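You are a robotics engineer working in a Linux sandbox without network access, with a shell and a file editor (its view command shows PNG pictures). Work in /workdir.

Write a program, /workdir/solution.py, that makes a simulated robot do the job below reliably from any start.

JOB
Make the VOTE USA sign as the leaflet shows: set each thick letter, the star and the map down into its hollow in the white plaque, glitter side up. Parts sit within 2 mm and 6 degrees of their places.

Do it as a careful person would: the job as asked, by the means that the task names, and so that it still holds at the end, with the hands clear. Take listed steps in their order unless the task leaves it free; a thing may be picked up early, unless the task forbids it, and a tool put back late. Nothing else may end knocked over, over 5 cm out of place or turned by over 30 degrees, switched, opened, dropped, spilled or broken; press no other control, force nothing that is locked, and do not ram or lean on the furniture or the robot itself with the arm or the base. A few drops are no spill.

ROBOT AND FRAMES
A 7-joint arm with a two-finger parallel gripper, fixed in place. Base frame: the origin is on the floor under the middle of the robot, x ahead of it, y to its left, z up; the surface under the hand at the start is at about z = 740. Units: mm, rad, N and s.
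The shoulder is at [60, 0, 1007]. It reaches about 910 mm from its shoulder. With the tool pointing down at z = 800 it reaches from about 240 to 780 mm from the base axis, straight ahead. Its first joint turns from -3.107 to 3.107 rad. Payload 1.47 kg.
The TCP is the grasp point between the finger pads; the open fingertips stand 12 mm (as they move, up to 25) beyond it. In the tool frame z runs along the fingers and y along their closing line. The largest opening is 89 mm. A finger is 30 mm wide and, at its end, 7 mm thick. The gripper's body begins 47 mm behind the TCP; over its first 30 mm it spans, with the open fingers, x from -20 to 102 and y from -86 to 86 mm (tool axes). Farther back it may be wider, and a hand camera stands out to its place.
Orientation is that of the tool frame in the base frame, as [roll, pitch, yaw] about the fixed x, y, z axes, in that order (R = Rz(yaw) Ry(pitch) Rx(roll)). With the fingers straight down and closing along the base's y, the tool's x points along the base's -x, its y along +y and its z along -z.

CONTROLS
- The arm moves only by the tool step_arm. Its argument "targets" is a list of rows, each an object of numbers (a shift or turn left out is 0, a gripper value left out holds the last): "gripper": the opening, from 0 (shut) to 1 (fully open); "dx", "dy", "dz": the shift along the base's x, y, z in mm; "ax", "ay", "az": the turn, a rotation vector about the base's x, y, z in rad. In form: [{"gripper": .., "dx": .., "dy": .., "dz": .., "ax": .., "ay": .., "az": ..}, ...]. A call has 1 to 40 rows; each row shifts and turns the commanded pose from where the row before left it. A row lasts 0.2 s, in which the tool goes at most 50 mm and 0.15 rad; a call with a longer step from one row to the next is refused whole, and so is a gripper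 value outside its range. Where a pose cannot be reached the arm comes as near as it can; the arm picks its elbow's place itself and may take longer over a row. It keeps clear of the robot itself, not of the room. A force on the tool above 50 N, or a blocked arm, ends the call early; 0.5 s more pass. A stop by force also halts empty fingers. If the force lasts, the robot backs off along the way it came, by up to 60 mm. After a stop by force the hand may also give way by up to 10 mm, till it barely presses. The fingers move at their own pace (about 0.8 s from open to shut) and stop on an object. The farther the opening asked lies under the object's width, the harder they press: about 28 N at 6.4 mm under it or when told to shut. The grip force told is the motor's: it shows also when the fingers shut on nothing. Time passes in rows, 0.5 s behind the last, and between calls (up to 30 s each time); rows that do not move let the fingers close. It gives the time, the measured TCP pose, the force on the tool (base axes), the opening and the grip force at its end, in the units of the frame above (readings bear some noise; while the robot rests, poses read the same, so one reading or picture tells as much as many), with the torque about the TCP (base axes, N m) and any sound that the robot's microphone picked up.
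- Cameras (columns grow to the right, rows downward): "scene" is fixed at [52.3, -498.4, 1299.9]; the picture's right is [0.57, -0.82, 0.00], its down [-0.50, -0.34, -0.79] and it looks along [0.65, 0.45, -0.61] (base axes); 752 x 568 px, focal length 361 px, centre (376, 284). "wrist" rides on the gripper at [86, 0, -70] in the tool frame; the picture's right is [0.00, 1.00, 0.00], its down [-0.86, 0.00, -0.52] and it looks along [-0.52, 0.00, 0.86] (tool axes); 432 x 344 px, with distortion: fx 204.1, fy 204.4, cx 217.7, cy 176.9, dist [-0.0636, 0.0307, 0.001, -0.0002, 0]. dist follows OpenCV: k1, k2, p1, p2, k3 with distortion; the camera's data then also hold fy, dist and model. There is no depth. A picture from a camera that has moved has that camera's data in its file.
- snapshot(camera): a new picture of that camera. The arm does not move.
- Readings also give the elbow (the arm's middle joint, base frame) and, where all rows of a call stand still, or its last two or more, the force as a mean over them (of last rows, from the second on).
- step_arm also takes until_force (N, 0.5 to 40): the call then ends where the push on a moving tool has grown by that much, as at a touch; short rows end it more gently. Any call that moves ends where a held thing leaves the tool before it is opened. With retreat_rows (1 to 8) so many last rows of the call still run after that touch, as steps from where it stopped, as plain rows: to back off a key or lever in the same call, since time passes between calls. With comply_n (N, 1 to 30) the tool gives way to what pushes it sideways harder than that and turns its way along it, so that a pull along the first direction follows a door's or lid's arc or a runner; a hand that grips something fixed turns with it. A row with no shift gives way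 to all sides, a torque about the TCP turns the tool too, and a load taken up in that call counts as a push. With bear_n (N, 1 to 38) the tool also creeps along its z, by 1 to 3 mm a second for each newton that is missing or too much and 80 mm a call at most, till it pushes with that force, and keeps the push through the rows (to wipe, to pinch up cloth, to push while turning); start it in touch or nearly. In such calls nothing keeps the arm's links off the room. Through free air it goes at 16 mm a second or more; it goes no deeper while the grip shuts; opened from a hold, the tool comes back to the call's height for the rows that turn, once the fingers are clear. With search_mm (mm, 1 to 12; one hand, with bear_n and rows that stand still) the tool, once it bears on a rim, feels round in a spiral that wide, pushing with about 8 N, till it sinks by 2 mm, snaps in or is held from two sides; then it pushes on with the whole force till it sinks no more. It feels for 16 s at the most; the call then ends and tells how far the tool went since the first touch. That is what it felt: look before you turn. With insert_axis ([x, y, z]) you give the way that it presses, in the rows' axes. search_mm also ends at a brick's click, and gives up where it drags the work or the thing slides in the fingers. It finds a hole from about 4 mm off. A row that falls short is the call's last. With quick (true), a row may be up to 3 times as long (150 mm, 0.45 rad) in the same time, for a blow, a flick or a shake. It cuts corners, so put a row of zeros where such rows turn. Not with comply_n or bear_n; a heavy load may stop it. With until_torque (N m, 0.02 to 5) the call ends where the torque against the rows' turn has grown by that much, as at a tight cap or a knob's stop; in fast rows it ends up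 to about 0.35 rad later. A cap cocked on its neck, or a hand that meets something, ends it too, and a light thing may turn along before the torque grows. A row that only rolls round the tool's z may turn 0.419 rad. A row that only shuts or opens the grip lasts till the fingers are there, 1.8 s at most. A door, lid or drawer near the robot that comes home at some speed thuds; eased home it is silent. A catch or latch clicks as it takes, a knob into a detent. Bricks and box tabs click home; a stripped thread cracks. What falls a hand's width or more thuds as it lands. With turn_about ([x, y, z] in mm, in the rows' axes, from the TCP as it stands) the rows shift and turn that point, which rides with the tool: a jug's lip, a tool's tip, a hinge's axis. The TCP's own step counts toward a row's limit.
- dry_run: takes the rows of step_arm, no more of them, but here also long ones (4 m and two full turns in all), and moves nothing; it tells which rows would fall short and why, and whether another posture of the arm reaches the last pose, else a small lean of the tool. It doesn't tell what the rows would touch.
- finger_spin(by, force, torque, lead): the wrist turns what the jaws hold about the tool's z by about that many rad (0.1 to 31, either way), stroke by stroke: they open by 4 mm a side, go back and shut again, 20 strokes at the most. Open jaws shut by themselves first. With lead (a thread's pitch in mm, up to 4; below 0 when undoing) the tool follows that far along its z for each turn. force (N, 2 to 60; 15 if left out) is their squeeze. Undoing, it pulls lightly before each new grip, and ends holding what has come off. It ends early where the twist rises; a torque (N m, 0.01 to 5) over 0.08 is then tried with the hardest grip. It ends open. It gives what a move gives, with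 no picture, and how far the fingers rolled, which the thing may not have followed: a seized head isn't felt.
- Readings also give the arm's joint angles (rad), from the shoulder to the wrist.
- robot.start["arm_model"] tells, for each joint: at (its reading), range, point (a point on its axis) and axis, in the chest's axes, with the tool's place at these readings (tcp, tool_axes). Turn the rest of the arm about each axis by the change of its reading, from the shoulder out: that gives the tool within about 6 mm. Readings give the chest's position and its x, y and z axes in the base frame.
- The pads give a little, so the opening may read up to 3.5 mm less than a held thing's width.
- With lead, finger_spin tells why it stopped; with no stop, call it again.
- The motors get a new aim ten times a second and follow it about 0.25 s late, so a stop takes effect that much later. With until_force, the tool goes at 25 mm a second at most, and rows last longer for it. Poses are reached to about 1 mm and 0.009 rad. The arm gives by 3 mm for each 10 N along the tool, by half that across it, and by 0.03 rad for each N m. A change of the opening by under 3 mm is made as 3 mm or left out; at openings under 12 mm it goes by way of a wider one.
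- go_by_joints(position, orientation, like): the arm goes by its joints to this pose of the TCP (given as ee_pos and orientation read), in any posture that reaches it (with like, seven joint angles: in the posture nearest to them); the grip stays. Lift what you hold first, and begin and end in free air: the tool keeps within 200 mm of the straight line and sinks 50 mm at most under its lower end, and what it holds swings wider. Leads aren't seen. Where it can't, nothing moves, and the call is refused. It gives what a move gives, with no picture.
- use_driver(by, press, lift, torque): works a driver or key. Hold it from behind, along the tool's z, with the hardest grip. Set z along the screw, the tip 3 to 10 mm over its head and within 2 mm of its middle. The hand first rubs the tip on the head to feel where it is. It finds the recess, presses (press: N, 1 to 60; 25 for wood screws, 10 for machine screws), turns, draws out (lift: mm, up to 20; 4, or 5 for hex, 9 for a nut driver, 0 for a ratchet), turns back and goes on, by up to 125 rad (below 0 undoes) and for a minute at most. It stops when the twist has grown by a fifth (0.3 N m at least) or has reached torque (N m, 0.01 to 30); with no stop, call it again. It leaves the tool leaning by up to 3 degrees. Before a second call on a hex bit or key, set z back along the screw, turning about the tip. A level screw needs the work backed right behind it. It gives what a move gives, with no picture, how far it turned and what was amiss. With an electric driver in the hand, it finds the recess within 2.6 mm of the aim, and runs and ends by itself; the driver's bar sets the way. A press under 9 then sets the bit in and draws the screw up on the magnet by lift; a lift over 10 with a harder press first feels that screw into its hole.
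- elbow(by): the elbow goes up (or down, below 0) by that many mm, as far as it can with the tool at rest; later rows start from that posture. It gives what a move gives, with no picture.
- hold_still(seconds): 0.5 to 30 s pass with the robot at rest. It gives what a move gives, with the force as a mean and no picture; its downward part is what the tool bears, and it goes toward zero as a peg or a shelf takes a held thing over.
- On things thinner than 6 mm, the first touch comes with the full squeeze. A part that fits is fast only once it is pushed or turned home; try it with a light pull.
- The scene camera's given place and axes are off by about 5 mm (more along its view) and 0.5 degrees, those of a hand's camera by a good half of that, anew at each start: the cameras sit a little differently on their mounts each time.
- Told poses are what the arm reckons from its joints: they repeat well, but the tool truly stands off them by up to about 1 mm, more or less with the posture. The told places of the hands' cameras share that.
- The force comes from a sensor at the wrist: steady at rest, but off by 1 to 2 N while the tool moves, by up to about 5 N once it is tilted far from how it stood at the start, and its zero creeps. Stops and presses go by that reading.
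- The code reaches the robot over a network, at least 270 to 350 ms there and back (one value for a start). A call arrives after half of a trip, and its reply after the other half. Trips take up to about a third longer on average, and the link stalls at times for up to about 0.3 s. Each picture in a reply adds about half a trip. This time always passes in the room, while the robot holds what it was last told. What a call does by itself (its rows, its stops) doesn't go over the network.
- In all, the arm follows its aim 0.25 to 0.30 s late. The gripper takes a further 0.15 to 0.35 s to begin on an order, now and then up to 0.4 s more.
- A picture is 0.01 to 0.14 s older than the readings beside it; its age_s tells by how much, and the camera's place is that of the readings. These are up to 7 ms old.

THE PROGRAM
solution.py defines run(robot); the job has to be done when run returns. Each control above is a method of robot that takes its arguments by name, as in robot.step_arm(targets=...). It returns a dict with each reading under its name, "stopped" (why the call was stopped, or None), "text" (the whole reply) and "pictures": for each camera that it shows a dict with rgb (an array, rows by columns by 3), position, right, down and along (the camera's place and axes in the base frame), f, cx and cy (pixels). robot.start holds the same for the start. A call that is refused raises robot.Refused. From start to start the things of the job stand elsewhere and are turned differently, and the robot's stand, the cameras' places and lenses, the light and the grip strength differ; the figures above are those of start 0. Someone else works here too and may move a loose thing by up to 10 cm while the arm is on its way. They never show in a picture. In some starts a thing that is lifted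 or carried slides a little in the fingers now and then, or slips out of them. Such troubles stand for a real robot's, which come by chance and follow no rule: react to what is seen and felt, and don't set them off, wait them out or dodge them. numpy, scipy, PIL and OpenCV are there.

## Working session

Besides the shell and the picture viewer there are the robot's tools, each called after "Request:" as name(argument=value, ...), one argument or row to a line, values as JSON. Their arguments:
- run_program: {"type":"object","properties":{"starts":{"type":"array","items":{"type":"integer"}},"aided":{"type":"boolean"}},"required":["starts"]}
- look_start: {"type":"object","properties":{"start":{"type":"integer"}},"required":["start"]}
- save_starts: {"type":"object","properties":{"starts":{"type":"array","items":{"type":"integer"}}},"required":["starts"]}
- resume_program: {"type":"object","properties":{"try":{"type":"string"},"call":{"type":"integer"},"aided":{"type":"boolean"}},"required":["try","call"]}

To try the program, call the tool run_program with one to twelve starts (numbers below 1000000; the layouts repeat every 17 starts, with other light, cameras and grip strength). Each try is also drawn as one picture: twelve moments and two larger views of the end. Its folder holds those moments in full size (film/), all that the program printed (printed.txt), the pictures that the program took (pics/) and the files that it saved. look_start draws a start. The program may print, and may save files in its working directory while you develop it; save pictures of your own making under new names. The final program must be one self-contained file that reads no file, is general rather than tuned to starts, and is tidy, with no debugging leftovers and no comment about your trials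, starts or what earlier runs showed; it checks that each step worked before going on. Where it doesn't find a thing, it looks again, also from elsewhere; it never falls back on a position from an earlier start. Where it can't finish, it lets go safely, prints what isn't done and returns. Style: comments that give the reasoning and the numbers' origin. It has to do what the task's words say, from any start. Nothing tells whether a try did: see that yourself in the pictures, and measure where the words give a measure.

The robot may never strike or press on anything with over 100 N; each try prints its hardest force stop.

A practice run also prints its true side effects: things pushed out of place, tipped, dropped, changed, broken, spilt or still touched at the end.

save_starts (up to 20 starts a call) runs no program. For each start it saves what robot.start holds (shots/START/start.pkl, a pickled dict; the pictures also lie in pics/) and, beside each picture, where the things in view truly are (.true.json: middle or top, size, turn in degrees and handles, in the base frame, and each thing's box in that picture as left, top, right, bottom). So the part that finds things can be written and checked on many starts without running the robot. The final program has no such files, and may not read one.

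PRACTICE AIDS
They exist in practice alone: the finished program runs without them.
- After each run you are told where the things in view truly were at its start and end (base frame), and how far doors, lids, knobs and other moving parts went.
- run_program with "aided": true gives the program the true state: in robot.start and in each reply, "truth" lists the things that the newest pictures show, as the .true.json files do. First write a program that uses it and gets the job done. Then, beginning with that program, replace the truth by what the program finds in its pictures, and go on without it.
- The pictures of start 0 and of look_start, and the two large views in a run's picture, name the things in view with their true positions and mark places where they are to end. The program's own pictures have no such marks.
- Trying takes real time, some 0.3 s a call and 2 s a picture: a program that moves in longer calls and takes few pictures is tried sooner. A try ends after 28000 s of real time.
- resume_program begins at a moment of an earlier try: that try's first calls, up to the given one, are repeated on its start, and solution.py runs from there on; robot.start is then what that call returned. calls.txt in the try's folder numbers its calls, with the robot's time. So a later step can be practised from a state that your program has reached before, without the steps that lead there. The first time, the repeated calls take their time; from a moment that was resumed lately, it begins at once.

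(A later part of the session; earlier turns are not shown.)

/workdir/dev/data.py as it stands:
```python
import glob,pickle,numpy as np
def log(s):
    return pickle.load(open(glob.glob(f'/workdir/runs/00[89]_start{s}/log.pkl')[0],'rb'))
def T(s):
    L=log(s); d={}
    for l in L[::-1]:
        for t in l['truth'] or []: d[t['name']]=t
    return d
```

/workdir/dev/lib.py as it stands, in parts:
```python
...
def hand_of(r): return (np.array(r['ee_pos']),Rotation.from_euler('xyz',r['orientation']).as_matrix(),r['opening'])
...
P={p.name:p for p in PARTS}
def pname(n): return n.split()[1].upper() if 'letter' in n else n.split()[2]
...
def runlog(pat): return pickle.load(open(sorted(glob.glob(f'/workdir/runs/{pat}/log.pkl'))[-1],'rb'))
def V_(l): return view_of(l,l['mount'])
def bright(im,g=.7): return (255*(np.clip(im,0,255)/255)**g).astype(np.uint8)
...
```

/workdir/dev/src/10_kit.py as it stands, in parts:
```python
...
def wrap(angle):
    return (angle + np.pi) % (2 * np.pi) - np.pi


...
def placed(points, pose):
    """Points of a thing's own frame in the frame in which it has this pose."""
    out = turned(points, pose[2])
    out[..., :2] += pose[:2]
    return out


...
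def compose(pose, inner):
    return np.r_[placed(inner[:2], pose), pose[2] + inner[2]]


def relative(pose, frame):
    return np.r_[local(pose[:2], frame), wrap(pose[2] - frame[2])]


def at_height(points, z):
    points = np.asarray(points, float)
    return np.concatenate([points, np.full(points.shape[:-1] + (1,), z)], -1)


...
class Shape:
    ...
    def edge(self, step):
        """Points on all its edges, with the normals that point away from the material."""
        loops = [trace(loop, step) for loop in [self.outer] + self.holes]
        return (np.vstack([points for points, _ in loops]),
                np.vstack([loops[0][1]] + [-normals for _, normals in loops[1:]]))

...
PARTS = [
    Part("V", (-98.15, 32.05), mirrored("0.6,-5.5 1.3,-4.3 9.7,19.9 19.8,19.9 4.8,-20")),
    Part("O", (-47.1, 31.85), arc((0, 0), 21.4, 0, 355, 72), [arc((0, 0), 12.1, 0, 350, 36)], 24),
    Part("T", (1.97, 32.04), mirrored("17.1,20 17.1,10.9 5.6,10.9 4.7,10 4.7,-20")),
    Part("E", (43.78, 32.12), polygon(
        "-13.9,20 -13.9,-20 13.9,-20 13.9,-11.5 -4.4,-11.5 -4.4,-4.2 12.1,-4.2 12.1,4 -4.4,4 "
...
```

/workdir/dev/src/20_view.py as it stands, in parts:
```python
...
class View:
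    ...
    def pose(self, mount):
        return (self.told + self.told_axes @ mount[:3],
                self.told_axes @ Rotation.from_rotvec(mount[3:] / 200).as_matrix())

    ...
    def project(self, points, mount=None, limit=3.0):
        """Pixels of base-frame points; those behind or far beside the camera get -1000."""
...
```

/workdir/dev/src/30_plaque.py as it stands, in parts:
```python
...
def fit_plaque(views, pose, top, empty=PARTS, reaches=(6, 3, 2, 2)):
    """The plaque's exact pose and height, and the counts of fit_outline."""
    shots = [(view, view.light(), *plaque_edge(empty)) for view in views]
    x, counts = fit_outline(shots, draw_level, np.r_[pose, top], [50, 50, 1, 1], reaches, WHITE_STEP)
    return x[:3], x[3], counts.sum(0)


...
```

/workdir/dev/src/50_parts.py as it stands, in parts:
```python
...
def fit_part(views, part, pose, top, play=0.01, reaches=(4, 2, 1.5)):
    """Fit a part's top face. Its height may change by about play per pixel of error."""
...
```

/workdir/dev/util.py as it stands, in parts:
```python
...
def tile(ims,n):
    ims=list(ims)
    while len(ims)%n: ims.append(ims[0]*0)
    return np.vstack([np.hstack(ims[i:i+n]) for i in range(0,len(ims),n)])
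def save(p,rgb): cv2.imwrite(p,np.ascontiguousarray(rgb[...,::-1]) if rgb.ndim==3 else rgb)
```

```bash
cd /workdir/dev; cat > t23.py <<'E'
from lib import *
run,name=sys.argv[1:3]; L=runlog(run); part=P[name]; ims=[]
for i,l in enumerate(L):
    if l['hold'] and l['hold'][0]==name and 'insert' in l['tag']:
        pos,R,op=hand_of(l['r']); v=V_(l); yaw=np.arctan2(R[0,1],-R[1,1]); o=pos+R@l['hold'][1]
        t=[t for t in l['truth'] if 'thick' in t['name'] and pname(t['name'])==name]
        pl,_,c=fit_plaque([v],l['plaque'],l['top'],[p for p in PARTS if p.name not in l['seated']]); h=compose(pl,part.home)
        s=fit_part([v],part,np.r_[o[:2],yaw+l['hold'][2]],o[2]+16)
        print(i,'%.0f'%l['r']['time'],'z%.0f'%pos[2],'yaw %.2f'%yaw,'op %.1f'%op,'held',o,'true',t and (t[0]['centre'],t[0]['yaw'],t[0]['tilt']),'home',h*[1,1,57.3],c,'seen',relative(s.pose,np.r_[o[:2],yaw])[:2],'%.1f %.2f'%(57.3*wrap(s.pose[2]-yaw-l['hold'][2]),s.share))
        if pos[2]<800:
            im=cv2.resize(bright(v.rgb),None,fx=4,fy=4,interpolation=cv2.INTER_CUBIC)
            def dots(p,c):
                for q in v.project(p): cv2.circle(im,(int(q[0]*4+2),int(q[1]*4+2)),1,c,-1)
            dots(at_height(placed(part.hollow[::4],pl),l['top']),(0,255,0)); e=placed(part.edge(2)[0],np.r_[o[:2],yaw+l['hold'][2]]); dots(at_height(e,o[2]+16),(255,0,0)); dots(at_height(e,o[2]),(255,255,0))
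            q=(v.project(o)*4).astype(int); ims.append(im[q[1]-130:q[1]+190,q[0]-210:q[0]+210])
save('a.png',tile(ims[:9],3))
E
python3 t23.py 020_start48 O | cut -c1-200
```

```text
45 391 z810 yaw -1.62 op 42.9 held [457.52  37.7  778.83] true ([457.0, 39.0, 787.0], 21.0, 0) home [456.6   35.93 266.78] [534 423] seen [-1.55  0.8 ] -0.0 0.72
46 395 z792 yaw -1.62 op 42.9 held [457.71  36.57 760.23] true ([458.0, 38.0, 769.0], 21.0, 0) home [456.49  35.78 266.69] [470 326] seen [-1.66  0.55] 0.0 0.82
47 446 z791 yaw -1.62 op 42.9 held [456.38  35.65 759.13] true ([456.0, 38.0, 767.0], 21.0, 2) home [456.54  35.49 266.68] [453 296] seen [-2.12  0.44] -0.0 0.63
52 544 z810 yaw -1.62 op 42.9 held [456.43  36.46 778.04] true ([456.0, 38.0, 787.0], 21.0, 0) home [456.53  35.8  266.76] [531 421] seen [-1.27  0.39] -0.0 0.68
53 548 z792 yaw -1.63 op 42.9 held [456.89  35.37 760.14] true ([457.0, 37.0, 769.0], 20.0, 0) home [456.26  35.86 266.82] [469 307] seen [-0.98  0.38] -0.0 0.82
54 594 z790 yaw -1.63 op 42.9 held [455.82  35.51 758.33] true ([456.0, 37.0, 767.0], 20.0, 4) home [456.33  36.02 266.71] [459 306] seen [-1.31  0.75] -0.0 0.47
59 679 z810 yaw -1.62 op 42.9 held [456.35  36.75 778.33] true ([456.0, 38.0, 787.0], 21.0, 0) home [456.48  36.07 266.78] [525 424] seen [-1.18  0.61] -0.0 0.71
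60 683 z793 yaw -1.63 op 42.9 held [456.72  36.76 760.73] true ([457.0, 38.0, 769.0], 20.0, 0) home [456.4   36.01 266.77] [472 318] seen [-0.72  0.68] -0.0 0.84
65 780 z810 yaw -1.63 op 42.9 held [455.37  37.41 778.93] true ([455.0, 39.0, 787.0], 20.0, 0) home [456.25  35.85 266.69] [532 419] seen [-0.83  0.32] -0.0 0.74
66 784 z792 yaw -1.63 op 42.9 held [455.5   35.42 760.43] true ([455.0, 37.0, 769.0], 20.0, 0) home [456.38  35.81 266.74] [468 308] seen [-0.87  0.59] -0.0 0.84
```

View /workdir/dev/a.png

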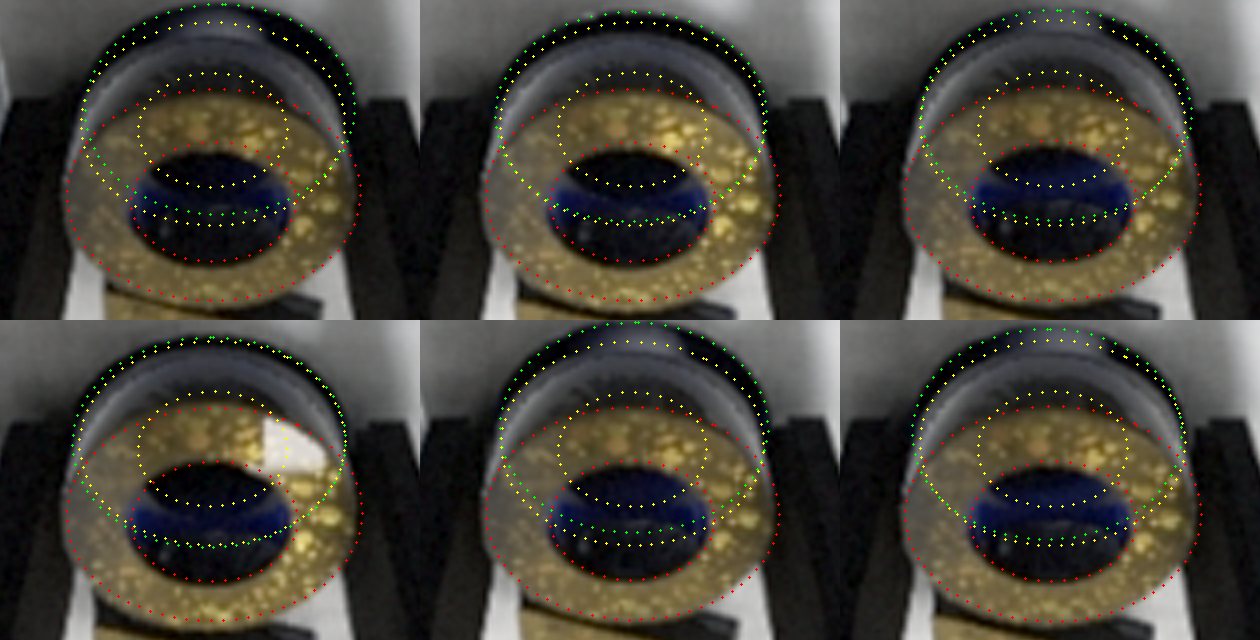

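```bash
cd /workdir; ls dev dev/src; wc -l dev/src/*; cat dev/build.sh; cat dev/src/00_head.py dev/src/10_kit.py | cut -c1-200
```

```text
dev:
a.png
av.pkl
b.png
build.sh
c.png
cal.pkl
data.py
drops.py
droptest.py
e1.py
e2.py
e3.py
e4.py
e5.py
ed.py
explib.py
hand.py
kin.py
lib.py
mock.py
parts1.py
parts2.py
plq.pkl
plq0.py
plq1.py
plq2.pkl
plq2.py
room.pkl
sc0.png
sc1.png
sc2.png
src
sum.sh
t1.py
t10.py
t11.py
t12.py
t13.py
t14.py
t15.py
t16.py
t17.py
t18.py
t19.py
t1b.py
t2.py
t20.py
t21.py
t22.py
t23.py
t3.py
t4.py
t5.py
t6.py
t7.py
t8.py
t9.py
util.py
ws.png

dev/src:
00_head.py
10_kit.py
20_view.py
30_plaque.py
40_room.py
50_parts.py
60_plan.py
70_arm.py
80_job.py
99_debug.py
   18 dev/src/00_head.py
  174 dev/src/10_kit.py
  228 dev/src/20_view.py
   36 dev/src/30_plaque.py
   94 dev/src/40_room.py
   79 dev/src/50_parts.py
  240 dev/src/60_plan.py
  132 dev/src/70_arm.py
  631 dev/src/80_job.py
   71 dev/src/99_debug.py
 1703 total
cd /workdir/dev; if [ "$1" = final ]; then cat src/[0-8]*.py > ../solution.py; else cat src/*.py > ../solution.py; fi; python3 -m py_compile ../solution.py
"""Make the VOTE USA sign: set nine thick parts into their hollows in the white plaque.

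The wrist camera is first calibrated on the plaque itself, and the table, the walls and the
standing leaflet are measured, because the hand has to work close to all of them. Then, in the
leaflet's order, each part is found, gripped upright across its height, carried low to its
hollow, set down by touch and checked by eye. A part that cannot be gripped that way where it
lies is first brought to a roomy spot. Units are mm, rad and N; poses on the table are
[x, y, yaw] in the base frame.
"""
import collections
import functools
import itertools

import cv2
import numpy as np
from scipy import ndimage
from scipy.spatial.transform import Rotation


# ---------------------------------------------------------------- plane geometry


def wrap(angle):
    return (angle + np.pi) % (2 * np.pi) - np.pi


def unit(angle):
    return np.stack([np.cos(angle), np.sin(angle)], -1)


def turned(points, angle):
    """Points turned about z; a third coordinate is kept."""
    out = np.array(points, float)
    c, s = np.cos(angle), np.sin(angle)
    out[..., :2] = out[..., :2] @ np.array([[c, s], [-s, c]])
    return out


def placed(points, pose):
    """Points of a thing's own frame in the frame in which it has this pose."""
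    out = turned(points, pose[2])
    out[..., :2] += pose[:2]
    return out


def local(points, pose):
    """The reverse of placed."""
    out = np.array(points, float)
    out[..., :2] -= pose[:2]
    return turned(out, -pose[2])


def compose(pose, inner):
    return np.r_[placed(inner[:2], pose), pose[2] + inner[2]]


def relative(pose, frame):
    return np.r_[local(pose[:2], frame), wrap(pose[2] - frame[2])]


def at_height(points, z):
    points = np.asarray(points, float)
    return np.concatenate([points, np.full(points.shape[:-1] + (1,), z)], -1)


def arc(centre, radius, start, end, count=24):
    return np.asarray(centre) + radius * unit(np.radians(np.linspace(start, end, count)))


def polygon(text):
    return np.array([pair.split(",") for pair in text.split()], float)


def mirrored(text):
    """A polygon that is symmetric about x = 0, from its right half."""
    half = polygon(text)
    return np.vstack([half, half[::-1] * [-1, 1]])


def trace(loop, step):
    """Evenly spaced points on a closed loop, with the normals that point out of it."""
    ring = np.vstack([loop, loop[:1]])
    if np.sum(ring[:-1, 0] * ring[1:, 1] - ring[:-1, 1] * ring[1:, 0]) < 0:
        ring = ring[::-1]
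    run = np.r_[0, np.cumsum(np.linalg.norm(np.diff(ring, axis=0), axis=1))]

    def point(s):
        return np.stack([np.interp(s % run[-1], run, ring[:, i]) for i in (0, 1)], 1)

    s = np.arange(0, run[-1], step)
    ahead = point(s + 0.7) - point(s - 0.7)
    ahead /= np.linalg.norm(ahead, axis=1, keepdims=True)
    return point(s), np.stack([ahead[:, 1], -ahead[:, 0]], 1)


class Shape:
    """A flat outline with holes, in its own frame."""

    def __init__(self, outer, holes=()):
        self.outer, self.holes = outer, list(holes)
        self.radius = np.linalg.norm(outer, axis=1).max()

    def edge(self, step):
        """Points on all its edges, with the normals that point away from the material."""
        loops = [trace(loop, step) for loop in [self.outer] + self.holes]
        return (np.vstack([points for points, _ in loops]),
                np.vstack([loops[0][1]] + [-normals for _, normals in loops[1:]]))

    @functools.cache
    def distances(self):
        """A picture, at 1 mm, of the distance to the outer outline; zero inside."""
        return ndimage.distance_transform_edt(np.pad(Shape(self.outer).stencil(0, 1), 80) < 0.3)

    def distance(self, points, pose):
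        """How far points are from the shape, as seen from above; good up to 80 mm."""
        image = self.distances()
        at = local(points[..., :2], pose) + len(image) // 2
        return ndimage.map_coordinates(image, [at[..., 1], at[..., 0]], order=1, cval=80)

    @functools.cache
    def stencil(self, yaw, res):
        """The filled shape as a square picture about its origin, rows along y."""
        size, fine = 2 * int(self.radius / res + 2) + 1, 4
        image = np.zeros((size * fine, size * fine), np.uint8)
        loops = [(turned(loop, yaw) / res + size / 2) * fine - 0.5
                 for loop in [self.outer] + self.holes]
        cv2.fillPoly(image, [np.round(loop * 16).astype(np.int32) for loop in loops], 255, shift=4)
        return cv2.resize(image, (size, size), interpolation=cv2.INTER_AREA) / np.float32(255)


# ---------------------------------------------------------------- the kit
# All outlines were traced from calibrated close-up pictures of the plaque and the parts. A part's
# origin is the middle of its bounding box, with x to the right and y up as the sign is read.

PART_HEIGHT = 16.0
PLAQUE_HEIGHT = 18.0
HOLLOW_DEPTH = 6.0
CLEARANCE = 0.76  # between a part and the wall of its hollow


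class Part(Shape):
    def __init__(self, name, home, outer, holes=(), symmetry=1, gold=True):
        super().__init__(outer, holes)
        self.name, self.gold = name, gold
        self.home = np.r_[home, 0.0]  # its place in the plaque's frame
        self.symmetry = symmetry  # how many turns of it look and fit alike
        self.yaws = np.radians(np.arange(0, 360 / symmetry, 6))  # at which it is looked for
        points, normals = trace(outer, 0.5)
        self.hollow = placed(points + CLEARANCE * normals, self.home)
        inner = ndimage.binary_erosion(self.stencil(0, 1) > 0.5, iterations=3)
        self.core = np.argwhere(inner)[:, ::-1] - len(inner) // 2  # points well inside its face


# The leaflet's steps: first VOTE, then USA, then the star and the map.
PARTS = [
    Part("V", (-98.15, 32.05), mirrored("0.6,-5.5 1.3,-4.3 9.7,19.9 19.8,19.9 4.8,-20")),
    Part("O", (-47.1, 31.85), arc((0, 0), 21.4, 0, 355, 72), [arc((0, 0), 12.1, 0, 350, 36)], 24),
    Part("T", (1.97, 32.04), mirrored("17.1,20 17.1,10.9 5.6,10.9 4.7,10 4.7,-20")),
    Part("E", (43.78, 32.12), polygon(
        "-13.9,20 -13.9,-20 13.9,-20 13.9,-11.5 -4.4,-11.5 -4.4,-4.2 12.1,-4.2 12.1,4 -4.4,4 "
        "-4.4,11.4 13.9,11.4 13.9,20")),
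    Part("U", (-96.12, -32.16), mirrored(
        "1.3,-10.8 3.6,-10.2 5.6,-9.1 6.8,-7.7 7.4,-5.4 7.4,20 16.5,20 16.5,-6.1 15.8,-9.5 "
        "14.4,-12.9 11.7,-16.1 9.3,-17.7 5.2,-19.3 1.6,-20.1")),
    Part("S", (-53.05, -32.12), polygon(
        "-8.6,19.4 -12.9,16.5 -14.6,14.4 -16.3,11 -16.1,6.1 -14.8,3.3 -11.5,-0.2 -9.6,-1.4 "
        "-5.8,-3.4 1.4,-4.5 4.2,-5.4 6.5,-6.9 7.1,-8.4 6.2,-10.2 4.6,-11.1 2.7,-11.6 -1.9,-11.6 "
        "-4.8,-11.1 -7.6,-9.2 -8.8,-6.9 -16.7,-9.1 -15.8,-13 -14.2,-15.3 -11.6,-17.6 -8.8,-19 "
        "-5.3,-20 0.4,-20.6 3.9,-20.5 9.5,-18.9 12.6,-16.8 14.5,-14.3 16.3,-9.9 16.2,-6.3 14,-2.2 "
        "11.2,0.4 9,2 6,3.2 -4.2,5.7 -6.6,7.3 -7.2,9 -5.8,10.8 -4.1,11.6 -0.9,11.8 3,11.6 6.6,10.4 "
        "8.8,7.1 16.8,9.3 16,12.7 14,15.6 11.6,17.7 8.8,19.2 2.8,20.5 -3.3,20.6"), symmetry=2),
    Part("A", (-4.1, -32.08), mirrored("5,20 22.8,-20 12.6,-20 9.4,-12.2 8.2,-11.2"),
         [polygon("0,9.6 -5.5,-3.05 5.5,-3.05")]),
    # The star alone has its origin elsewhere, at its centre of symmetry.
    Part("star", (95.0, 29.88), np.vstack(
        [turned(polygon("0.8,23.1 0,23.6 -0.8,23.1 -6.7,9.25"), k * 2 * np.pi / 5) for k in range(5)]),
        symmetry=5, gold=False),
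    Part("map", (75.95, -31.97), polygon(
        "34.6,19.2 33,23.2 32,24 29.7,22.1 28.7,17.3 24.6,14.9 23.5,13 21.5,11.5 20.4,9.1 19.1,8.5 "
        "18,9.1 17.4,11 15.4,13.9 12.1,15.3 7.7,15.9 4.6,17.4 -0.8,17.7 -12.4,17 -23.5,17.5 "
        "-28.1,18.7 -32.9,17.6 -33.5,16.8 -34.8,4.5 -32.9,-3 -30.8,-7.3 -26.6,-11.6 -19.9,-14.8 "
        "-16.5,-15.2 -12,-15.1 -7.8,-18.7 -4.7,-19 -2.6,-20.4 -1.5,-22.7 -0.4,-23.5 2.3,-23.9 "
        "3.4,-20.7 4.9,-19.1 7.6,-17.7 10.8,-17.9 14.2,-15.5 19,-14.9 20.3,-15.6 23.9,-21.4 "
        "25.9,-21.5 27.1,-20.7 26.9,-17 24.8,-12.8 24.4,-10.3 25.8,-7.4 29.8,-2.3 29.4,1.6 30,3.9 "
        "30,7.2 33.4,10.8 33.1,14"), gold=False),
]

# 260 x 134 mm, with corners of 9 mm radius.
PLAQUE_RIM = np.vstack([arc((x * 121, y * 58), 9, 90 * k, 90 * k + 90, 8)
                        for k, (x, y) in enumerate([(1, 1), (-1, 1), (-1, -1), (1, -1)])])
PLAQUE = Shape(PLAQUE_RIM, [part.hollow for part in PARTS])
```

```bash
cd /workdir; cat dev/src/80_job.py
```

```text
# ---------------------------------------------------------------- the job

SURE = 0.7  # share of an outline that has to lie on edges for a thing to count as recognised
RELEASE = 3.0  # by which each pad opens from a seated part

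# Where a part is tried in its hollow: the middle, then two rings of a lattice finer than the play.
OFFSETS = np.array([(0, 0, 0)] + [(*(radius * unit(np.radians(angle + start))), 0)
                                  for radius, start in ((0.7, 0), (1.3, 30))
                                  for angle in (0, 180, 60, 240, 120, 300)])

# origin: the middle of the held part's underside, in the tool frame. heading: its yaw less the tool's.
Hold = collections.namedtuple("Hold", "part origin heading opening")


class GiveUp(Exception):
    """The job cannot go on."""


class Job:
    def __init__(self, robot):
        self.robot, self.arm = robot, Arm(robot)
        self.room = None
        self.plaque, self.top = None, 740.0 + PLAQUE_HEIGHT  # the top is measured by touch later
        self.loose = {}  # part: its last Sighting
        self.seated = []
        self.lost = {}  # part: near where it slipped out or leans
        self.hold = None

    # ------------------------------------------------------------ getting about

    def travel(self, goal):
        """Go to a pose by a free way; False if there is none or the arm was stopped."""
        arm, carrying = self.arm, self.hold is not None
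        arm.lean = np.zeros(3)
        way = self.room.route(arm.aim, goal, arm.opening, carrying)
        return way is not None and all(arm.go(pose, step=20 if carrying else 40) for pose in way)

    @property
    def level(self):
        """The height of travel; it clears a lost part that has fallen on top of others."""
        return self.room.z + HOVER + (22 if self.lost else 0)

    def hover(self, poses):
        return np.where(np.arange(5) == 2, self.level, poses)

    def look_down(self, xy, higher=0, skip=0):
        """A view from as straight above a point as the room allows, or None."""
        target = np.r_[xy[:2], self.room.z + PART_HEIGHT]
        poses = self.room.viewpoints(target, self.level + higher, self.arm.camera, self.arm.aim[3])
        for pose in poses[skip::10][:4]:
            if self.travel(pose):
                if self.arm.opening < FULL_OPENING - 3:
                    self.arm.open_to(FULL_OPENING)
                return self.arm.look()
        return None

    def things(self, but=None):
        """What lies on the table, as (shape, pose, top)."""
        return ([(PLAQUE, self.plaque, self.top)]
                + [(part, self.home(part), self.seated_top) for part in self.seated if part is not but]
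                + [(part, seen.pose, seen.top) for part, seen in self.loose.items() if part is not but])

    def home(self, part):
        return compose(self.plaque, part.home)

    @property
    def seated_top(self):
        return self.top - HOLLOW_DEPTH + PART_HEIGHT

    # ------------------------------------------------------------ learning the place

    def spot_plaque(self):
        """The plaque's rough pose. The arm may hide it from the fixed camera, so it turns and looks."""
        arm = self.arm
        scene = View(self.robot.start["pictures"]["scene"])
        for turn in (None, 1.3, 0, -1.3, -2.5, 2.5):
            if turn is not None:
                arm.go(np.r_[arm.aim[:3], bearing(arm.aim) - turn, 0])
                scene = View(self.robot.snapshot(camera="scene")["pictures"]["scene"])
            pose, score = max((spot_plaque(view, (350, 0), 550, self.top) for view in (scene, arm.look())),
                              key=lambda found: found[1])
            if score > 0.4:
                return pose
        raise GiveUp("the plaque was not found")

    def circle_plaque(self):
        """Views from high above the plaque, all round; they give its pose and a first calibration."""
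        arm = self.arm
        high = self.top + 285  # the fingertips pass over the leaflet
        arm.lift_to(max(high, arm.aim[2]))
        for _ in range(3):
            outward = bearing(self.plaque)
            spot = np.r_[self.plaque[:2] - 30 * unit(outward), high]
            side = np.sign(bearing(arm.aim) - arm.aim[3]) or 1
            views = []
            for turn in (2.4, 1.4, 0.45, -0.45, -1.4, -2.4):
                arm.go(np.r_[spot, outward - side * turn, 0])
                views.append(arm.look())
            self.plaque, _ = spot_plaque(views[-1], self.plaque, 130, self.top)
            plaque, _, mount, shares = calibrate(views, self.plaque, self.top, arm.mount, (10, 6, 3, 2))
            if shares.min() > 0.6:  # otherwise it was moved between the views
                self.plaque, arm.mount = plaque, mount
                for view in views:
                    view.set_mount(mount)
                return views
        raise GiveUp("the plaque could not be measured")

    def measure_room(self, views):
        """Find the table's front, then go along it, looking ahead, to its end; then the leaflet."""
        arm, z = self.arm, self.top - PLAQUE_HEIGHT
        front = find_front(views, self.plaque, z)
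        if front is None:
            raise GiveUp("the table's edge was not found")
        end, u, along = None, 0.0, []
        for _ in range(4):
            for turn in (-0.35, 0.35):  # two views, so that the fingers hide nothing in both
                pose = unwound(np.r_[placed([u, 130], front), arm.aim[2], front[2] + np.pi + turn, 0])
                pose[3] = bearing(pose) + np.clip(pose[3] - bearing(pose), -2.4, 2.4)
                if reachable(pose):
                    arm.go(pose)
                    along.append(arm.look())
            end = find_end(views + along, front, self.plaque, z)
            room_left = 350 if end is None else local(end[:2], front)[0] - u
            if room_left < 280:
                break
            u += room_left - 230
        if end is None:
            end = compose(front, [u + 230, 0, 0])  # the table goes on farther than the arm can reach
        self.room = Room(end, z, find_leaflet(views + along, end, z))

    def feel(self, places, height):
        """The height that the shut fingers feel at one of these places, within 10 mm; or None."""
        arm, tip = self.arm, fingertip(0)
        poses = unwound([np.r_[xy[:2], height + tip, arm.aim[3] + turn, 0]
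                         for xy in places for turn in np.radians(np.arange(0, 360, 15))])
        poses = poses[reachable(poses) & (self.room.clearance(poses, 0) > TIGHT)]
        for pose in poses[np.argsort(abs(poses[:, 3] - arm.aim[3]), kind="stable")][:3]:
            arm.open_to(0)
            if self.travel(self.hover(pose)):
                arm.lift_to(pose[2] + 10)
                touched = not arm.lower_to(pose[2] - 10, step=1.5)
                height = arm.position[2] - tip
                self.let_go(0)
                return height if touched else None
        return None

    def touch_plaque(self):
        """Feel the plaque's height, on the bare strip between its two rows."""
        top = self.feel(placed([[-20, 0], [-70, 0], [30, 0]], self.plaque), self.top)
        if top is not None:
            self.top, self.room.z = top, top - PLAQUE_HEIGHT
        return top is not None

    def refine_camera(self, high_views):
        """Add close views of both ends of the plaque, from either side, to the calibration."""
        arm, views = self.arm, []
        arm.lift_to(self.room.z + 110)
        arm.open_to(FULL_OPENING)
        for turn, x in ((1.5, -60), (1.5, 60), (0, 0), (-1.5, 60), (-1.5, -60)):
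            pose = np.r_[placed([x, 0], self.plaque), self.room.z + 110, 0, 0]
            pose[3] = bearing(pose) + turn * np.sign(high_views[-1].hand[1][1, 0] or 1)
            if reachable(pose) and self.room.clearance(pose, FULL_OPENING) > MARGIN and self.travel(pose):
                views.append(arm.look())
        plaque, _, mount, shares = calibrate(high_views + views, self.plaque, self.top, arm.mount, (5, 3, 2, 2))
        if len(views) < 2 or shares.min() < 0.6:
            return False
        self.plaque, arm.mount = plaque, mount
        return True

    def learn_place(self):
        self.plaque = self.spot_plaque()
        for _ in range(3):
            views = self.circle_plaque()
            self.measure_room(views)
            if self.touch_plaque() and self.refine_camera(views):
                return
        raise GiveUp("the camera could not be calibrated")

    # ------------------------------------------------------------ keeping track of things

    def track_plaque(self, view):
        """Measure the plaque anew in this view; if it has been moved, find it. False if that fails."""
        empty = [part for part in PARTS if part not in self.seated]
        pose, top, (seen, matched) = fit_plaque([view], self.plaque, self.top, empty)
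        if matched < 0.5 * seen or seen < 40:
            pose, _ = spot_plaque(view, self.plaque, 130, self.top)
            pose, top, (seen, matched) = fit_plaque([view], pose, self.top, empty)
        if matched < 0.5 * seen or seen < 40:
            return False
        self.plaque = pose
        return True

    def review_plaque(self):
        """Measure the plaque anew from high enough to see it whole, even if it has been moved."""
        for skip in (0, 4, 8):
            view = self.look_down(self.plaque, 150, skip)
            if view and self.track_plaque(view):
                return
        raise GiveUp("the plaque was not found again")

    def missing(self):
        return [part for part in PARTS if part not in self.seated and part not in self.loose]

    def recognise(self, view, xy, half, res):
        """Bring the loose parts within half of a point up to date. Gives the places where something
        looks like a part without being recognised, the likeliest first."""
        top = self.room.z + PART_HEIGHT
        grid, matches = match_parts(view, [part for part in PARTS if part not in self.seated], xy, half, top, res)
        on_table = ((self.room.inset(grid.xy) > 0) & (self.room.gap(grid.points) > 5)
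                    & (PLAQUE.distance(grid.points, self.plaque) > 0))
        found, likeness = [], 0
        for part, (score, yaw) in matches.items():
            pose, best = grid.peak(score * on_table, yaw)
            if best > 0.3:
                found.append((part, fit_part([view], part, pose, top)))
            # The pale star and map match about 0.2 lower than the letters.
            likeness = np.maximum(likeness, (score + (0 if part.gold else 0.2)) * on_table)
        taken = []
        for part, seen in sorted(found, key=lambda pair: -pair[1].share):
            if seen.share > SURE and all(np.linalg.norm(seen.pose[:2] - other) > 20 for other in taken):
                self.loose = {other: known for other, known in self.loose.items()
                              if np.linalg.norm(known.pose[:2] - seen.pose[:2]) > 20}
                self.loose[part] = seen
                self.lost.pop(part, None)
                taken.append(seen.pose[:2])
        for shape, pose, _ in self.things():
            likeness = likeness * (shape.distance(grid.points, pose) > 12)
        places = []
        while np.max(likeness) > 0.55:
            place, _ = grid.peak(likeness, likeness)
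            places.append(place[:2])
            likeness *= np.linalg.norm(grid.xy - place[:2], axis=-1) > 35
        return places

    def search(self, wanted):
        """Look over the table until the wanted parts are found; then closely at doubtful places."""
        start = local(self.plaque[:2], self.room.table)[0] - 250
        spots = [(u, v) for row, u in enumerate(np.arange(-90, start, -170))
                 for v in ((90, 230, 370) if row == 0 else (220, 80) if row % 2 else (80, 220))]
        doubtful = []
        for spot in placed(np.array(spots, float), self.room.table):
            if not set(wanted) & set(self.missing()):
                return
            view = self.look_down(spot, 100)
            doubtful += self.recognise(view, spot, 150, 1.5) if view else []
        visited = []
        for place in doubtful:
            known = visited + [seen.pose[:2] for seen in self.loose.values()]
            if set(wanted) & set(self.missing()) and all(np.linalg.norm(xy - place) > 25 for xy in known):
                visited.append(place)
                view = self.look_down(place)
                if view:
                    self.recognise(view, place, 60, 1.0)

    def locate(self, part):
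        """A fresh view from above in which the part is recognised, or None."""
        for _ in range(4):
            if part not in self.loose:
                self.search([part])
            if part not in self.loose:
                return None
            xy = self.loose.pop(part).pose[:2]
            for skip, half in ((0, 60), (3, 120)):  # the second view is from elsewhere, against glare
                view = self.look_down(xy, 20 * skip, skip)
                if view:
                    self.recognise(view, xy, half, 1.0)
                if part in self.loose:
                    if skip == 0 and np.linalg.norm(self.loose[part].pose[:2] - xy) < 15:
                        return view
                    break
        return None

    # ------------------------------------------------------------ choosing grips

    def grip_costs(self, grips, pose, underside, slack, things):
        """Tool poses for these grips on a part at this pose, and how awkward each is (inf: impossible)."""
        poses = tool_for(grips.tool, pose, underside)
        openings = grips.width + 2 * slack
        room = np.minimum(self.room.clearance(poses, openings), self.room.clearance(self.hover(poses), openings))
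        cost = np.full(len(poses), np.inf)
        good = reachable(poses) & (room > TIGHT) & (openings < FULL_OPENING)
        fingers = finger_gap(poses[good], openings[good], things)
        cost[good] = np.where(fingers > 2, 4 / np.maximum(fingers, 1) + 15 / room[good], np.inf)
        return poses, cost

    def setting_costs(self, part):
        """The grips that can set a part into its hollow, what each costs there, and the part's turn
        against the hollow (other than 0 only for a symmetric part)."""
        grips = grips_of(part, SETTING_TILTS, SETTING_TIPS)
        twists = np.arange(part.symmetry) * 2 * np.pi / part.symmetry
        # Across the part's height the fingers come to stand in the free strips beside its row.
        costs = np.array([2 * abs(np.sin(grips.tool[:, 3] + twist)) + self.grip_costs(
            grips, self.home(part) + [0, 0, twist], self.top - HOLLOW_DEPTH, RELEASE, self.things(but=part))[1]
            for twist in twists])
        cost = costs.min(0) + 6 * abs(grips.tool[:, 4]) - 0.4 * grips.firmness + 0.03 * grips.width
        good = np.isfinite(cost) & (grips.firmness > 3)
        return Grip(*(column[good] for column in grips)), cost[good], twists[costs.argmin(0)][good]
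< truncated lines 299-320 >
...it can then be taken by a grip that sets it into its hollow."""
        others = self.things(but=part)
        spots = placed(corners(np.arange(-900, -60, 15), np.arange(55, 330, 15), [self.room.z]), self.room.table)
        free = np.min([shape.distance(spots, pose) for shape, pose, _ in others], 0) - part.radius
        free = np.minimum(free, self.room.gap(spots) - part.radius - 10)
        cost = 0.01 * np.linalg.norm(spots[:, :2] - self.plaque[:2], axis=1) + 100 / np.clip(free, 1, 40)
        # The table left of the plaque belongs to the next job.
        cost += 3 * (local(spots, self.room.table)[:, 0] < local(self.plaque[:2], self.room.table)[0])
        grips, there, _ = self.setting_costs(part)
        inner = np.r_[local(tool[:2], seen.pose), tool[2] - seen.top + PART_HEIGHT, tool[3] - seen.pose[2], tool[4]]
        now = Grip(inner[None], np.array([width]), None)
        tried = []
        for spot in spots[np.argsort(cost)][np.sort(cost) < 20]:
            if any(np.linalg.norm(spot - other) < 40 for other in tried):
                continue
            tried.append(spot)
            poses = [np.r_[spot[:2], yaw] for yaw in np.radians(np.arange(0, 360, 20))]
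            costs = [self.grip_costs(now, pose, self.room.z, SLACK, others)[1][0]
                     + np.min(there + self.grip_costs(grips, pose, self.room.z, SLACK + 3, others)[1], initial=np.inf)
                     + 0.2 * abs(wrap(pose[2] + inner[3] - bearing(spot))) for pose in poses]
            for k in np.argsort(costs)[:min(np.isfinite(costs).sum(), 3)]:
                if self.room.route(self.hover(tool), self.hover(tool_for(inner, poses[k], 0)), width, True):
                    yield poses[k]
                    break

    def dragging_way(self, part):
        """How a fingertip on its top can pull a part towards the open: (tool pose, shift), or None."""
        seen, others, room = self.loose[part], self.things(but=part), self.room
        steps = np.linspace(0, 1, 14)[:, None, None]
        ways = np.vstack([length * unit(room.table[2] + np.radians(np.arange(0, 360, 10)))
                          for length in (40, 80, 130)])
        swept = at_height(placed(trace(part.outer, 4)[0], seen.pose) + (steps * ways)[:, :, None], room.z)
        near = np.min([shape.distance(swept, pose) for shape, pose, _ in others], 0).min(-1)
        wall, edge = room.gap(swept).min(-1), room.inset(swept[..., :2]).min(-1)
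        far = np.linalg.norm(swept.mean(2)[..., :2] - SHOULDER[:2], axis=-1)
        ease = np.minimum(wall, 80) + 2 * np.minimum(near, 20) - 0.5 * np.maximum(far - 680, 0)
        gain = ease[-1] - ease[0] - 0.05 * np.linalg.norm(ways, axis=1)
        for gap, enough in ((near, 3), (wall, 5), (edge, 15)):
            gain[(gap < np.minimum(gap[0], enough) - 0.5).any(0)] = 0
        # The fingers' lowest edge bears on the part behind its middle, so that it cannot tip forward.
        core = placed(part.core, seen.pose)
        poses = np.array([(0, 0, 0, yaw, tilt) for yaw in room.table[2] + np.radians(np.arange(0, 360, 5))
                          for tilt in DRAGGING_TILTS])
        lowest = np.stack([-np.sign(poses[:, 4]) * FINGER_WIDTH / 2, 0 * poses[:, 4], 0 * poses[:, 4] + fingertip(0)], 1)
        reach = np.einsum("nij,nj->ni", tool_axes(poses), lowest)
        for way in ways[np.argsort(-gain)[:np.sum(gain > 5)]]:
            behind = seen.pose[:2] - 6 * way / np.linalg.norm(way)
            poses[:, :3] = np.r_[core[np.argmin(np.linalg.norm(core - behind, axis=1))], seen.top] - reach
            track = unwound(poses) + steps * np.r_[way, 0, 0, 0]
            track = np.concatenate([track, self.hover(track[[0, -1]])])
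            gap = np.where(reachable(track), room.clearance(track, 0), 0).min(0)
            gap *= finger_gap(track[0], 0 * gap, others) > 2
            if gap.max() > TIGHT:
                return track[0, np.argmax(np.minimum(gap, 20) - 5 * abs(poses[:, 4]) - 99 * (gap <= TIGHT))], way
        return None

    # ------------------------------------------------------------ handling

    def pick(self, part, top_view, pose, width):
        """Take a part with the tool at this pose; False if it is not where it was or was not caught.

        The pads centre the part and partly square it. Where it lies along them is taken from the
        view from above, since the camera sees a gripped part only at a slant.
        """
        arm, seen = self.arm, self.loose[part]
        arm.open_to(width + 2 * SLACK)
        if not self.travel(self.hover(pose)):
            return False
        again = fit_part([top_view, arm.look()], part, seen.pose, seen.top, play=0.3)
        if again.share < 0.4 or np.linalg.norm(again.pose[:2] - seen.pose[:2]) > 1.5:
            return False
        arm.lift_to(pose[2] + 20)
        arm.settle(pose)
        down = arm.lower_to(pose[2])
        close = fit_part([arm.look()], part, again.pose, again.top)
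        if not down or close.share < 0.3 or np.linalg.norm(close.pose[:2] - again.pose[:2]) > 3:
            arm.lift_to(self.level)
            return False
        arm.grip()
        if abs(arm.opening + 1.5 - width) > 4:
            self.let_go(width + 2 * SLACK)
            return False
        level = arm.pose[[0, 1, 3]]
        found, planned = relative(again.pose, level), relative(seen.pose, pose[[0, 1, 3]])
        held = compose(level, [found[0], planned[1], planned[2] + wrap(found[2] - planned[2]) / 2])
        del self.loose[part]
        self.lift(part, seen._replace(pose=held))
        return True

    def lift(self, part, seen):
        arm = self.arm
        origin = np.r_[seen.pose[:2], seen.top - PART_HEIGHT] - arm.position
        self.hold = Hold(part, origin @ arm.rotation, seen.pose[2] - arm.pose[3], arm.opening)
        arm.lift_to(self.level)

    def let_go(self, opening):
        self.hold = None
        self.arm.open_to(opening)
        self.arm.lift_to(self.level)

    def tool_at(self, pose, underside):
        """The tool pose that brings the held part to this pose, with its underside at this height."""
        tool = np.r_[0, 0, 0, pose[2] - self.hold.heading, self.arm.aim[4]]
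        tool[:3] = np.r_[pose[:2], underside] - tool_axes(tool) @ self.hold.origin
        return unwound(tool)

    def set_down(self, pose):
        """Set the held part on the table at this pose; False if that cannot be done."""
        arm, goal = self.arm, self.tool_at(pose, self.room.z)
        if not self.travel(self.hover(goal)):
            return False
        arm.lift_to(goal[2] + PART_HEIGHT + 12)
        arm.lower_to(goal[2] - 4)
        if arm.position[2] > goal[2] + PART_HEIGHT - 3:  # it stands on something
            arm.lift_to(self.level)
            return False
        self.loose[self.hold.part] = Sighting(pose, self.room.z + PART_HEIGHT, 1)
        self.let_go(self.hold.opening + 2 * SLACK)
        return True

    def insert(self, twist):
        """Set the held part into its hollow; False if it does not go in.

        The errors of sight and arm together are about as large as the clearance, and the plaque is
        too light to be searched on under pressure. So the part is lowered with a light touch, and
        lifted and moved a little for as long as it lands on the rim.
        """
        arm, part = self.arm, self.hold.part

        def goal(offset):
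            return self.tool_at(compose(self.home(part), offset) + [0, 0, twist], self.top - HOLLOW_DEPTH)

        for _ in range(3):
            over = self.hover(goal(OFFSETS[0]))
            if not (self.travel(over) and self.track_plaque(arm.look())):
                return False
            if np.linalg.norm(self.hover(goal(OFFSETS[0])) - over) < 5:
                break
        floor = goal(OFFSETS[0])[2]
        arm.move(goal(OFFSETS[0]) + [0, 0, HOLLOW_DEPTH + 16, 0, 0])
        arm.lower_to(floor + HOLLOW_DEPTH + 2.5)
        for count, offset in enumerate(OFFSETS):
            if count % 7 == 0 and not self.track_plaque(arm.look()):
                break
            arm.settle(goal(offset), self.hold.origin)
            arm.lower_to(floor - 3, step=1)
            over_rim = arm.position[2] - floor - HOLLOW_DEPTH
            if over_rim < -2.5:
                self.seated.append(part)
                self.let_go(self.hold.opening + 1.5 + 2 * RELEASE)
                return True
            if abs(over_rim) > 1.5:  # the part has slid in the fingers and has to be taken anew
                break
            arm.lift_to(arm.position[2] + 2)
        arm.lift_to(self.level)
        return False

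    def is_seated(self, part):
        """A part that leans on the rim of its hollow stands at least 3 mm too high in the middle."""
        top = self.feel([self.home(part)], self.seated_top)
        return top is not None and abs(top - self.seated_top) < 2

    def shift(self, part, view):
        """Carry a part to a roomy spot; False if there is no way to."""
        seen = self.loose[part]
        grip = self.shifting_grip(part, seen)
        if grip is None or next(self.roomy_poses(part, seen, *grip), None) is None:
            return False
        if self.pick(part, view, *grip):
            self.put_away(itertools.chain(self.roomy_poses(part, seen, *grip), [seen.pose]))
        return True

    def drag(self, part):
        """Pull a part that the open fingers cannot get at towards the open; False if there is no way to."""
        arm, seen, plan = self.arm, self.loose[part], self.dragging_way(part)
        if plan is None:
            return False
        pose, way = plan
        arm.open_to(0)
        if not self.travel(self.hover(pose)):
            return False
        arm.settle(pose)
        if not arm.lower_to(pose[2] - 6, step=1.5) and arm.position[2] < pose[2] + 4:
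            arm.lift_to(arm.aim[2] - 2)  # about 6 N, as the arm gives
            arm.move(arm.aim + np.r_[way, 0, 0, 0], step=5)
            self.loose[part] = seen._replace(pose=seen.pose + np.r_[way, 0])
        arm.lift_to(self.level)
        return True

    def make_room(self, part, view):
        """Move a part to where it can be gripped, or else a neighbour that is in the way."""
        if self.shift(part, view) or self.drag(part):
            return True
        distance = {other: np.linalg.norm(seen.pose[:2] - self.loose[part].pose[:2])
                    for other, seen in self.loose.items() if other is not part}
        for other in sorted(distance, key=distance.get):
            view = distance[other] < 150 and self.locate(other)
            if view and (self.shift(other, view) or self.drag(other)):
                return True
        return False

    def put_away(self, poses):
        """Set the held part down at the first of these poses that works."""
        if not any(self.set_down(pose) for pose in poses):
            raise GiveUp("a part could not be set down")

    # ------------------------------------------------------------ mishaps

    def after_slip(self):
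        """Note where the held part got lost. If it still hangs in the fingers, set it down first."""
        arm = self.arm
        self.lost[self.hold.part] = arm.position[:2]
        arm.open_to(0)
        if arm.opening > 4:
            arm.lower_to(self.room.z + fingertip(0))
        self.let_go(arm.opening + 1.5 + 2 * RELEASE)

    def retrieve(self, part, seen):
        """Take a fallen part off what it lies on and set it on the table; False if it was not caught.

        It may lean, so the fingers open wide and go down by touch, as deep as its neighbours allow.
        """
        arm = self.arm
        grips = (self.shifting_grip(part, seen, tips, slack)
                 for tips, slack in itertools.product((3.5, 7.5, 11.5), (2 * SLACK, SLACK)))
        grip = next(filter(None, grips), None)
        if grip is None:
            return False
        pose, width = grip
        opening = width + 2 * SLACK
        if finger_gap(pose[None], np.array([opening + 2 * SLACK]), self.things())[0] > 2:
            opening += 2 * SLACK
        arm.open_to(opening)
        if not self.travel(self.hover(pose)):
            return False
        arm.lower_to(pose[2])
        arm.lift_to(arm.position[2] + 1)
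        arm.grip()
        if abs(arm.opening - width) > 10:
            self.let_go(opening)
            return False
        self.lift(part, seen)
        self.put_away(self.roomy_poses(part, seen, pose, width))
        del self.lost[part]
        return True

    def rescue(self, part):
        """Find a lost part and see that it lies on the table; False if it is not found."""
        xy = self.lost[part]
        self.arm.lift_to(self.level)
        self.review_plaque()
        if np.linalg.norm(xy - self.home(part)[:2]) < 15 and self.is_seated(part):  # it fell into place
            self.seated.append(part)
            del self.lost[part]
            return True
        for centre in (xy, xy, *placed([[0, 0], [-90, 0], [90, 0]], self.plaque)):
            views = []
            for aside in 45 * unit(np.random.uniform(0, 2 * np.pi) + np.arange(4) * np.pi / 2):
                view = self.look_down(centre + aside, 30)
                if view:
                    views.append(view)
                    self.recognise(view, centre, 130, 1.5)
                if part not in self.lost:
                    return True
            for seen in spot_fallen(views, part, centre, self.room.z)[:3] if views else []:
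                if self.retrieve(part, seen):
                    return True
            self.search([part])
            if part not in self.lost:
                return True
        return False

    # ------------------------------------------------------------ the work

    def attempt(self, part):
        """Bring a part one step nearer to its hollow; False if nothing can be done for it."""
        view = self.locate(part)
        if view is None:
            return False
        grip, seen = self.setting_grip(part), self.loose[part]
        if grip is None:
            return self.make_room(part, view)
        pose, width, twist = grip
        if self.pick(part, view, pose, width):
            if not self.insert(twist):
                self.put_away(itertools.chain([seen.pose], self.roomy_poses(part, seen, pose, width)))
                self.review_plaque()
            elif not self.is_seated(part):
                self.seated.remove(part)
                self.lost[part] = self.home(part)[:2]
        return True

    def place(self, part):
        for _ in range(15):
            try:
                if not (self.rescue(next(iter(self.lost))) if self.lost else self.attempt(part)):
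                    return False
            except Slipped:
                self.after_slip()
            if part in self.seated:
                return True
        return False

    def run(self):
        self.learn_place()
        self.search(PARTS)
        for part in PARTS:
            self.place(part)


def run(robot):
    Job(robot).run()
```

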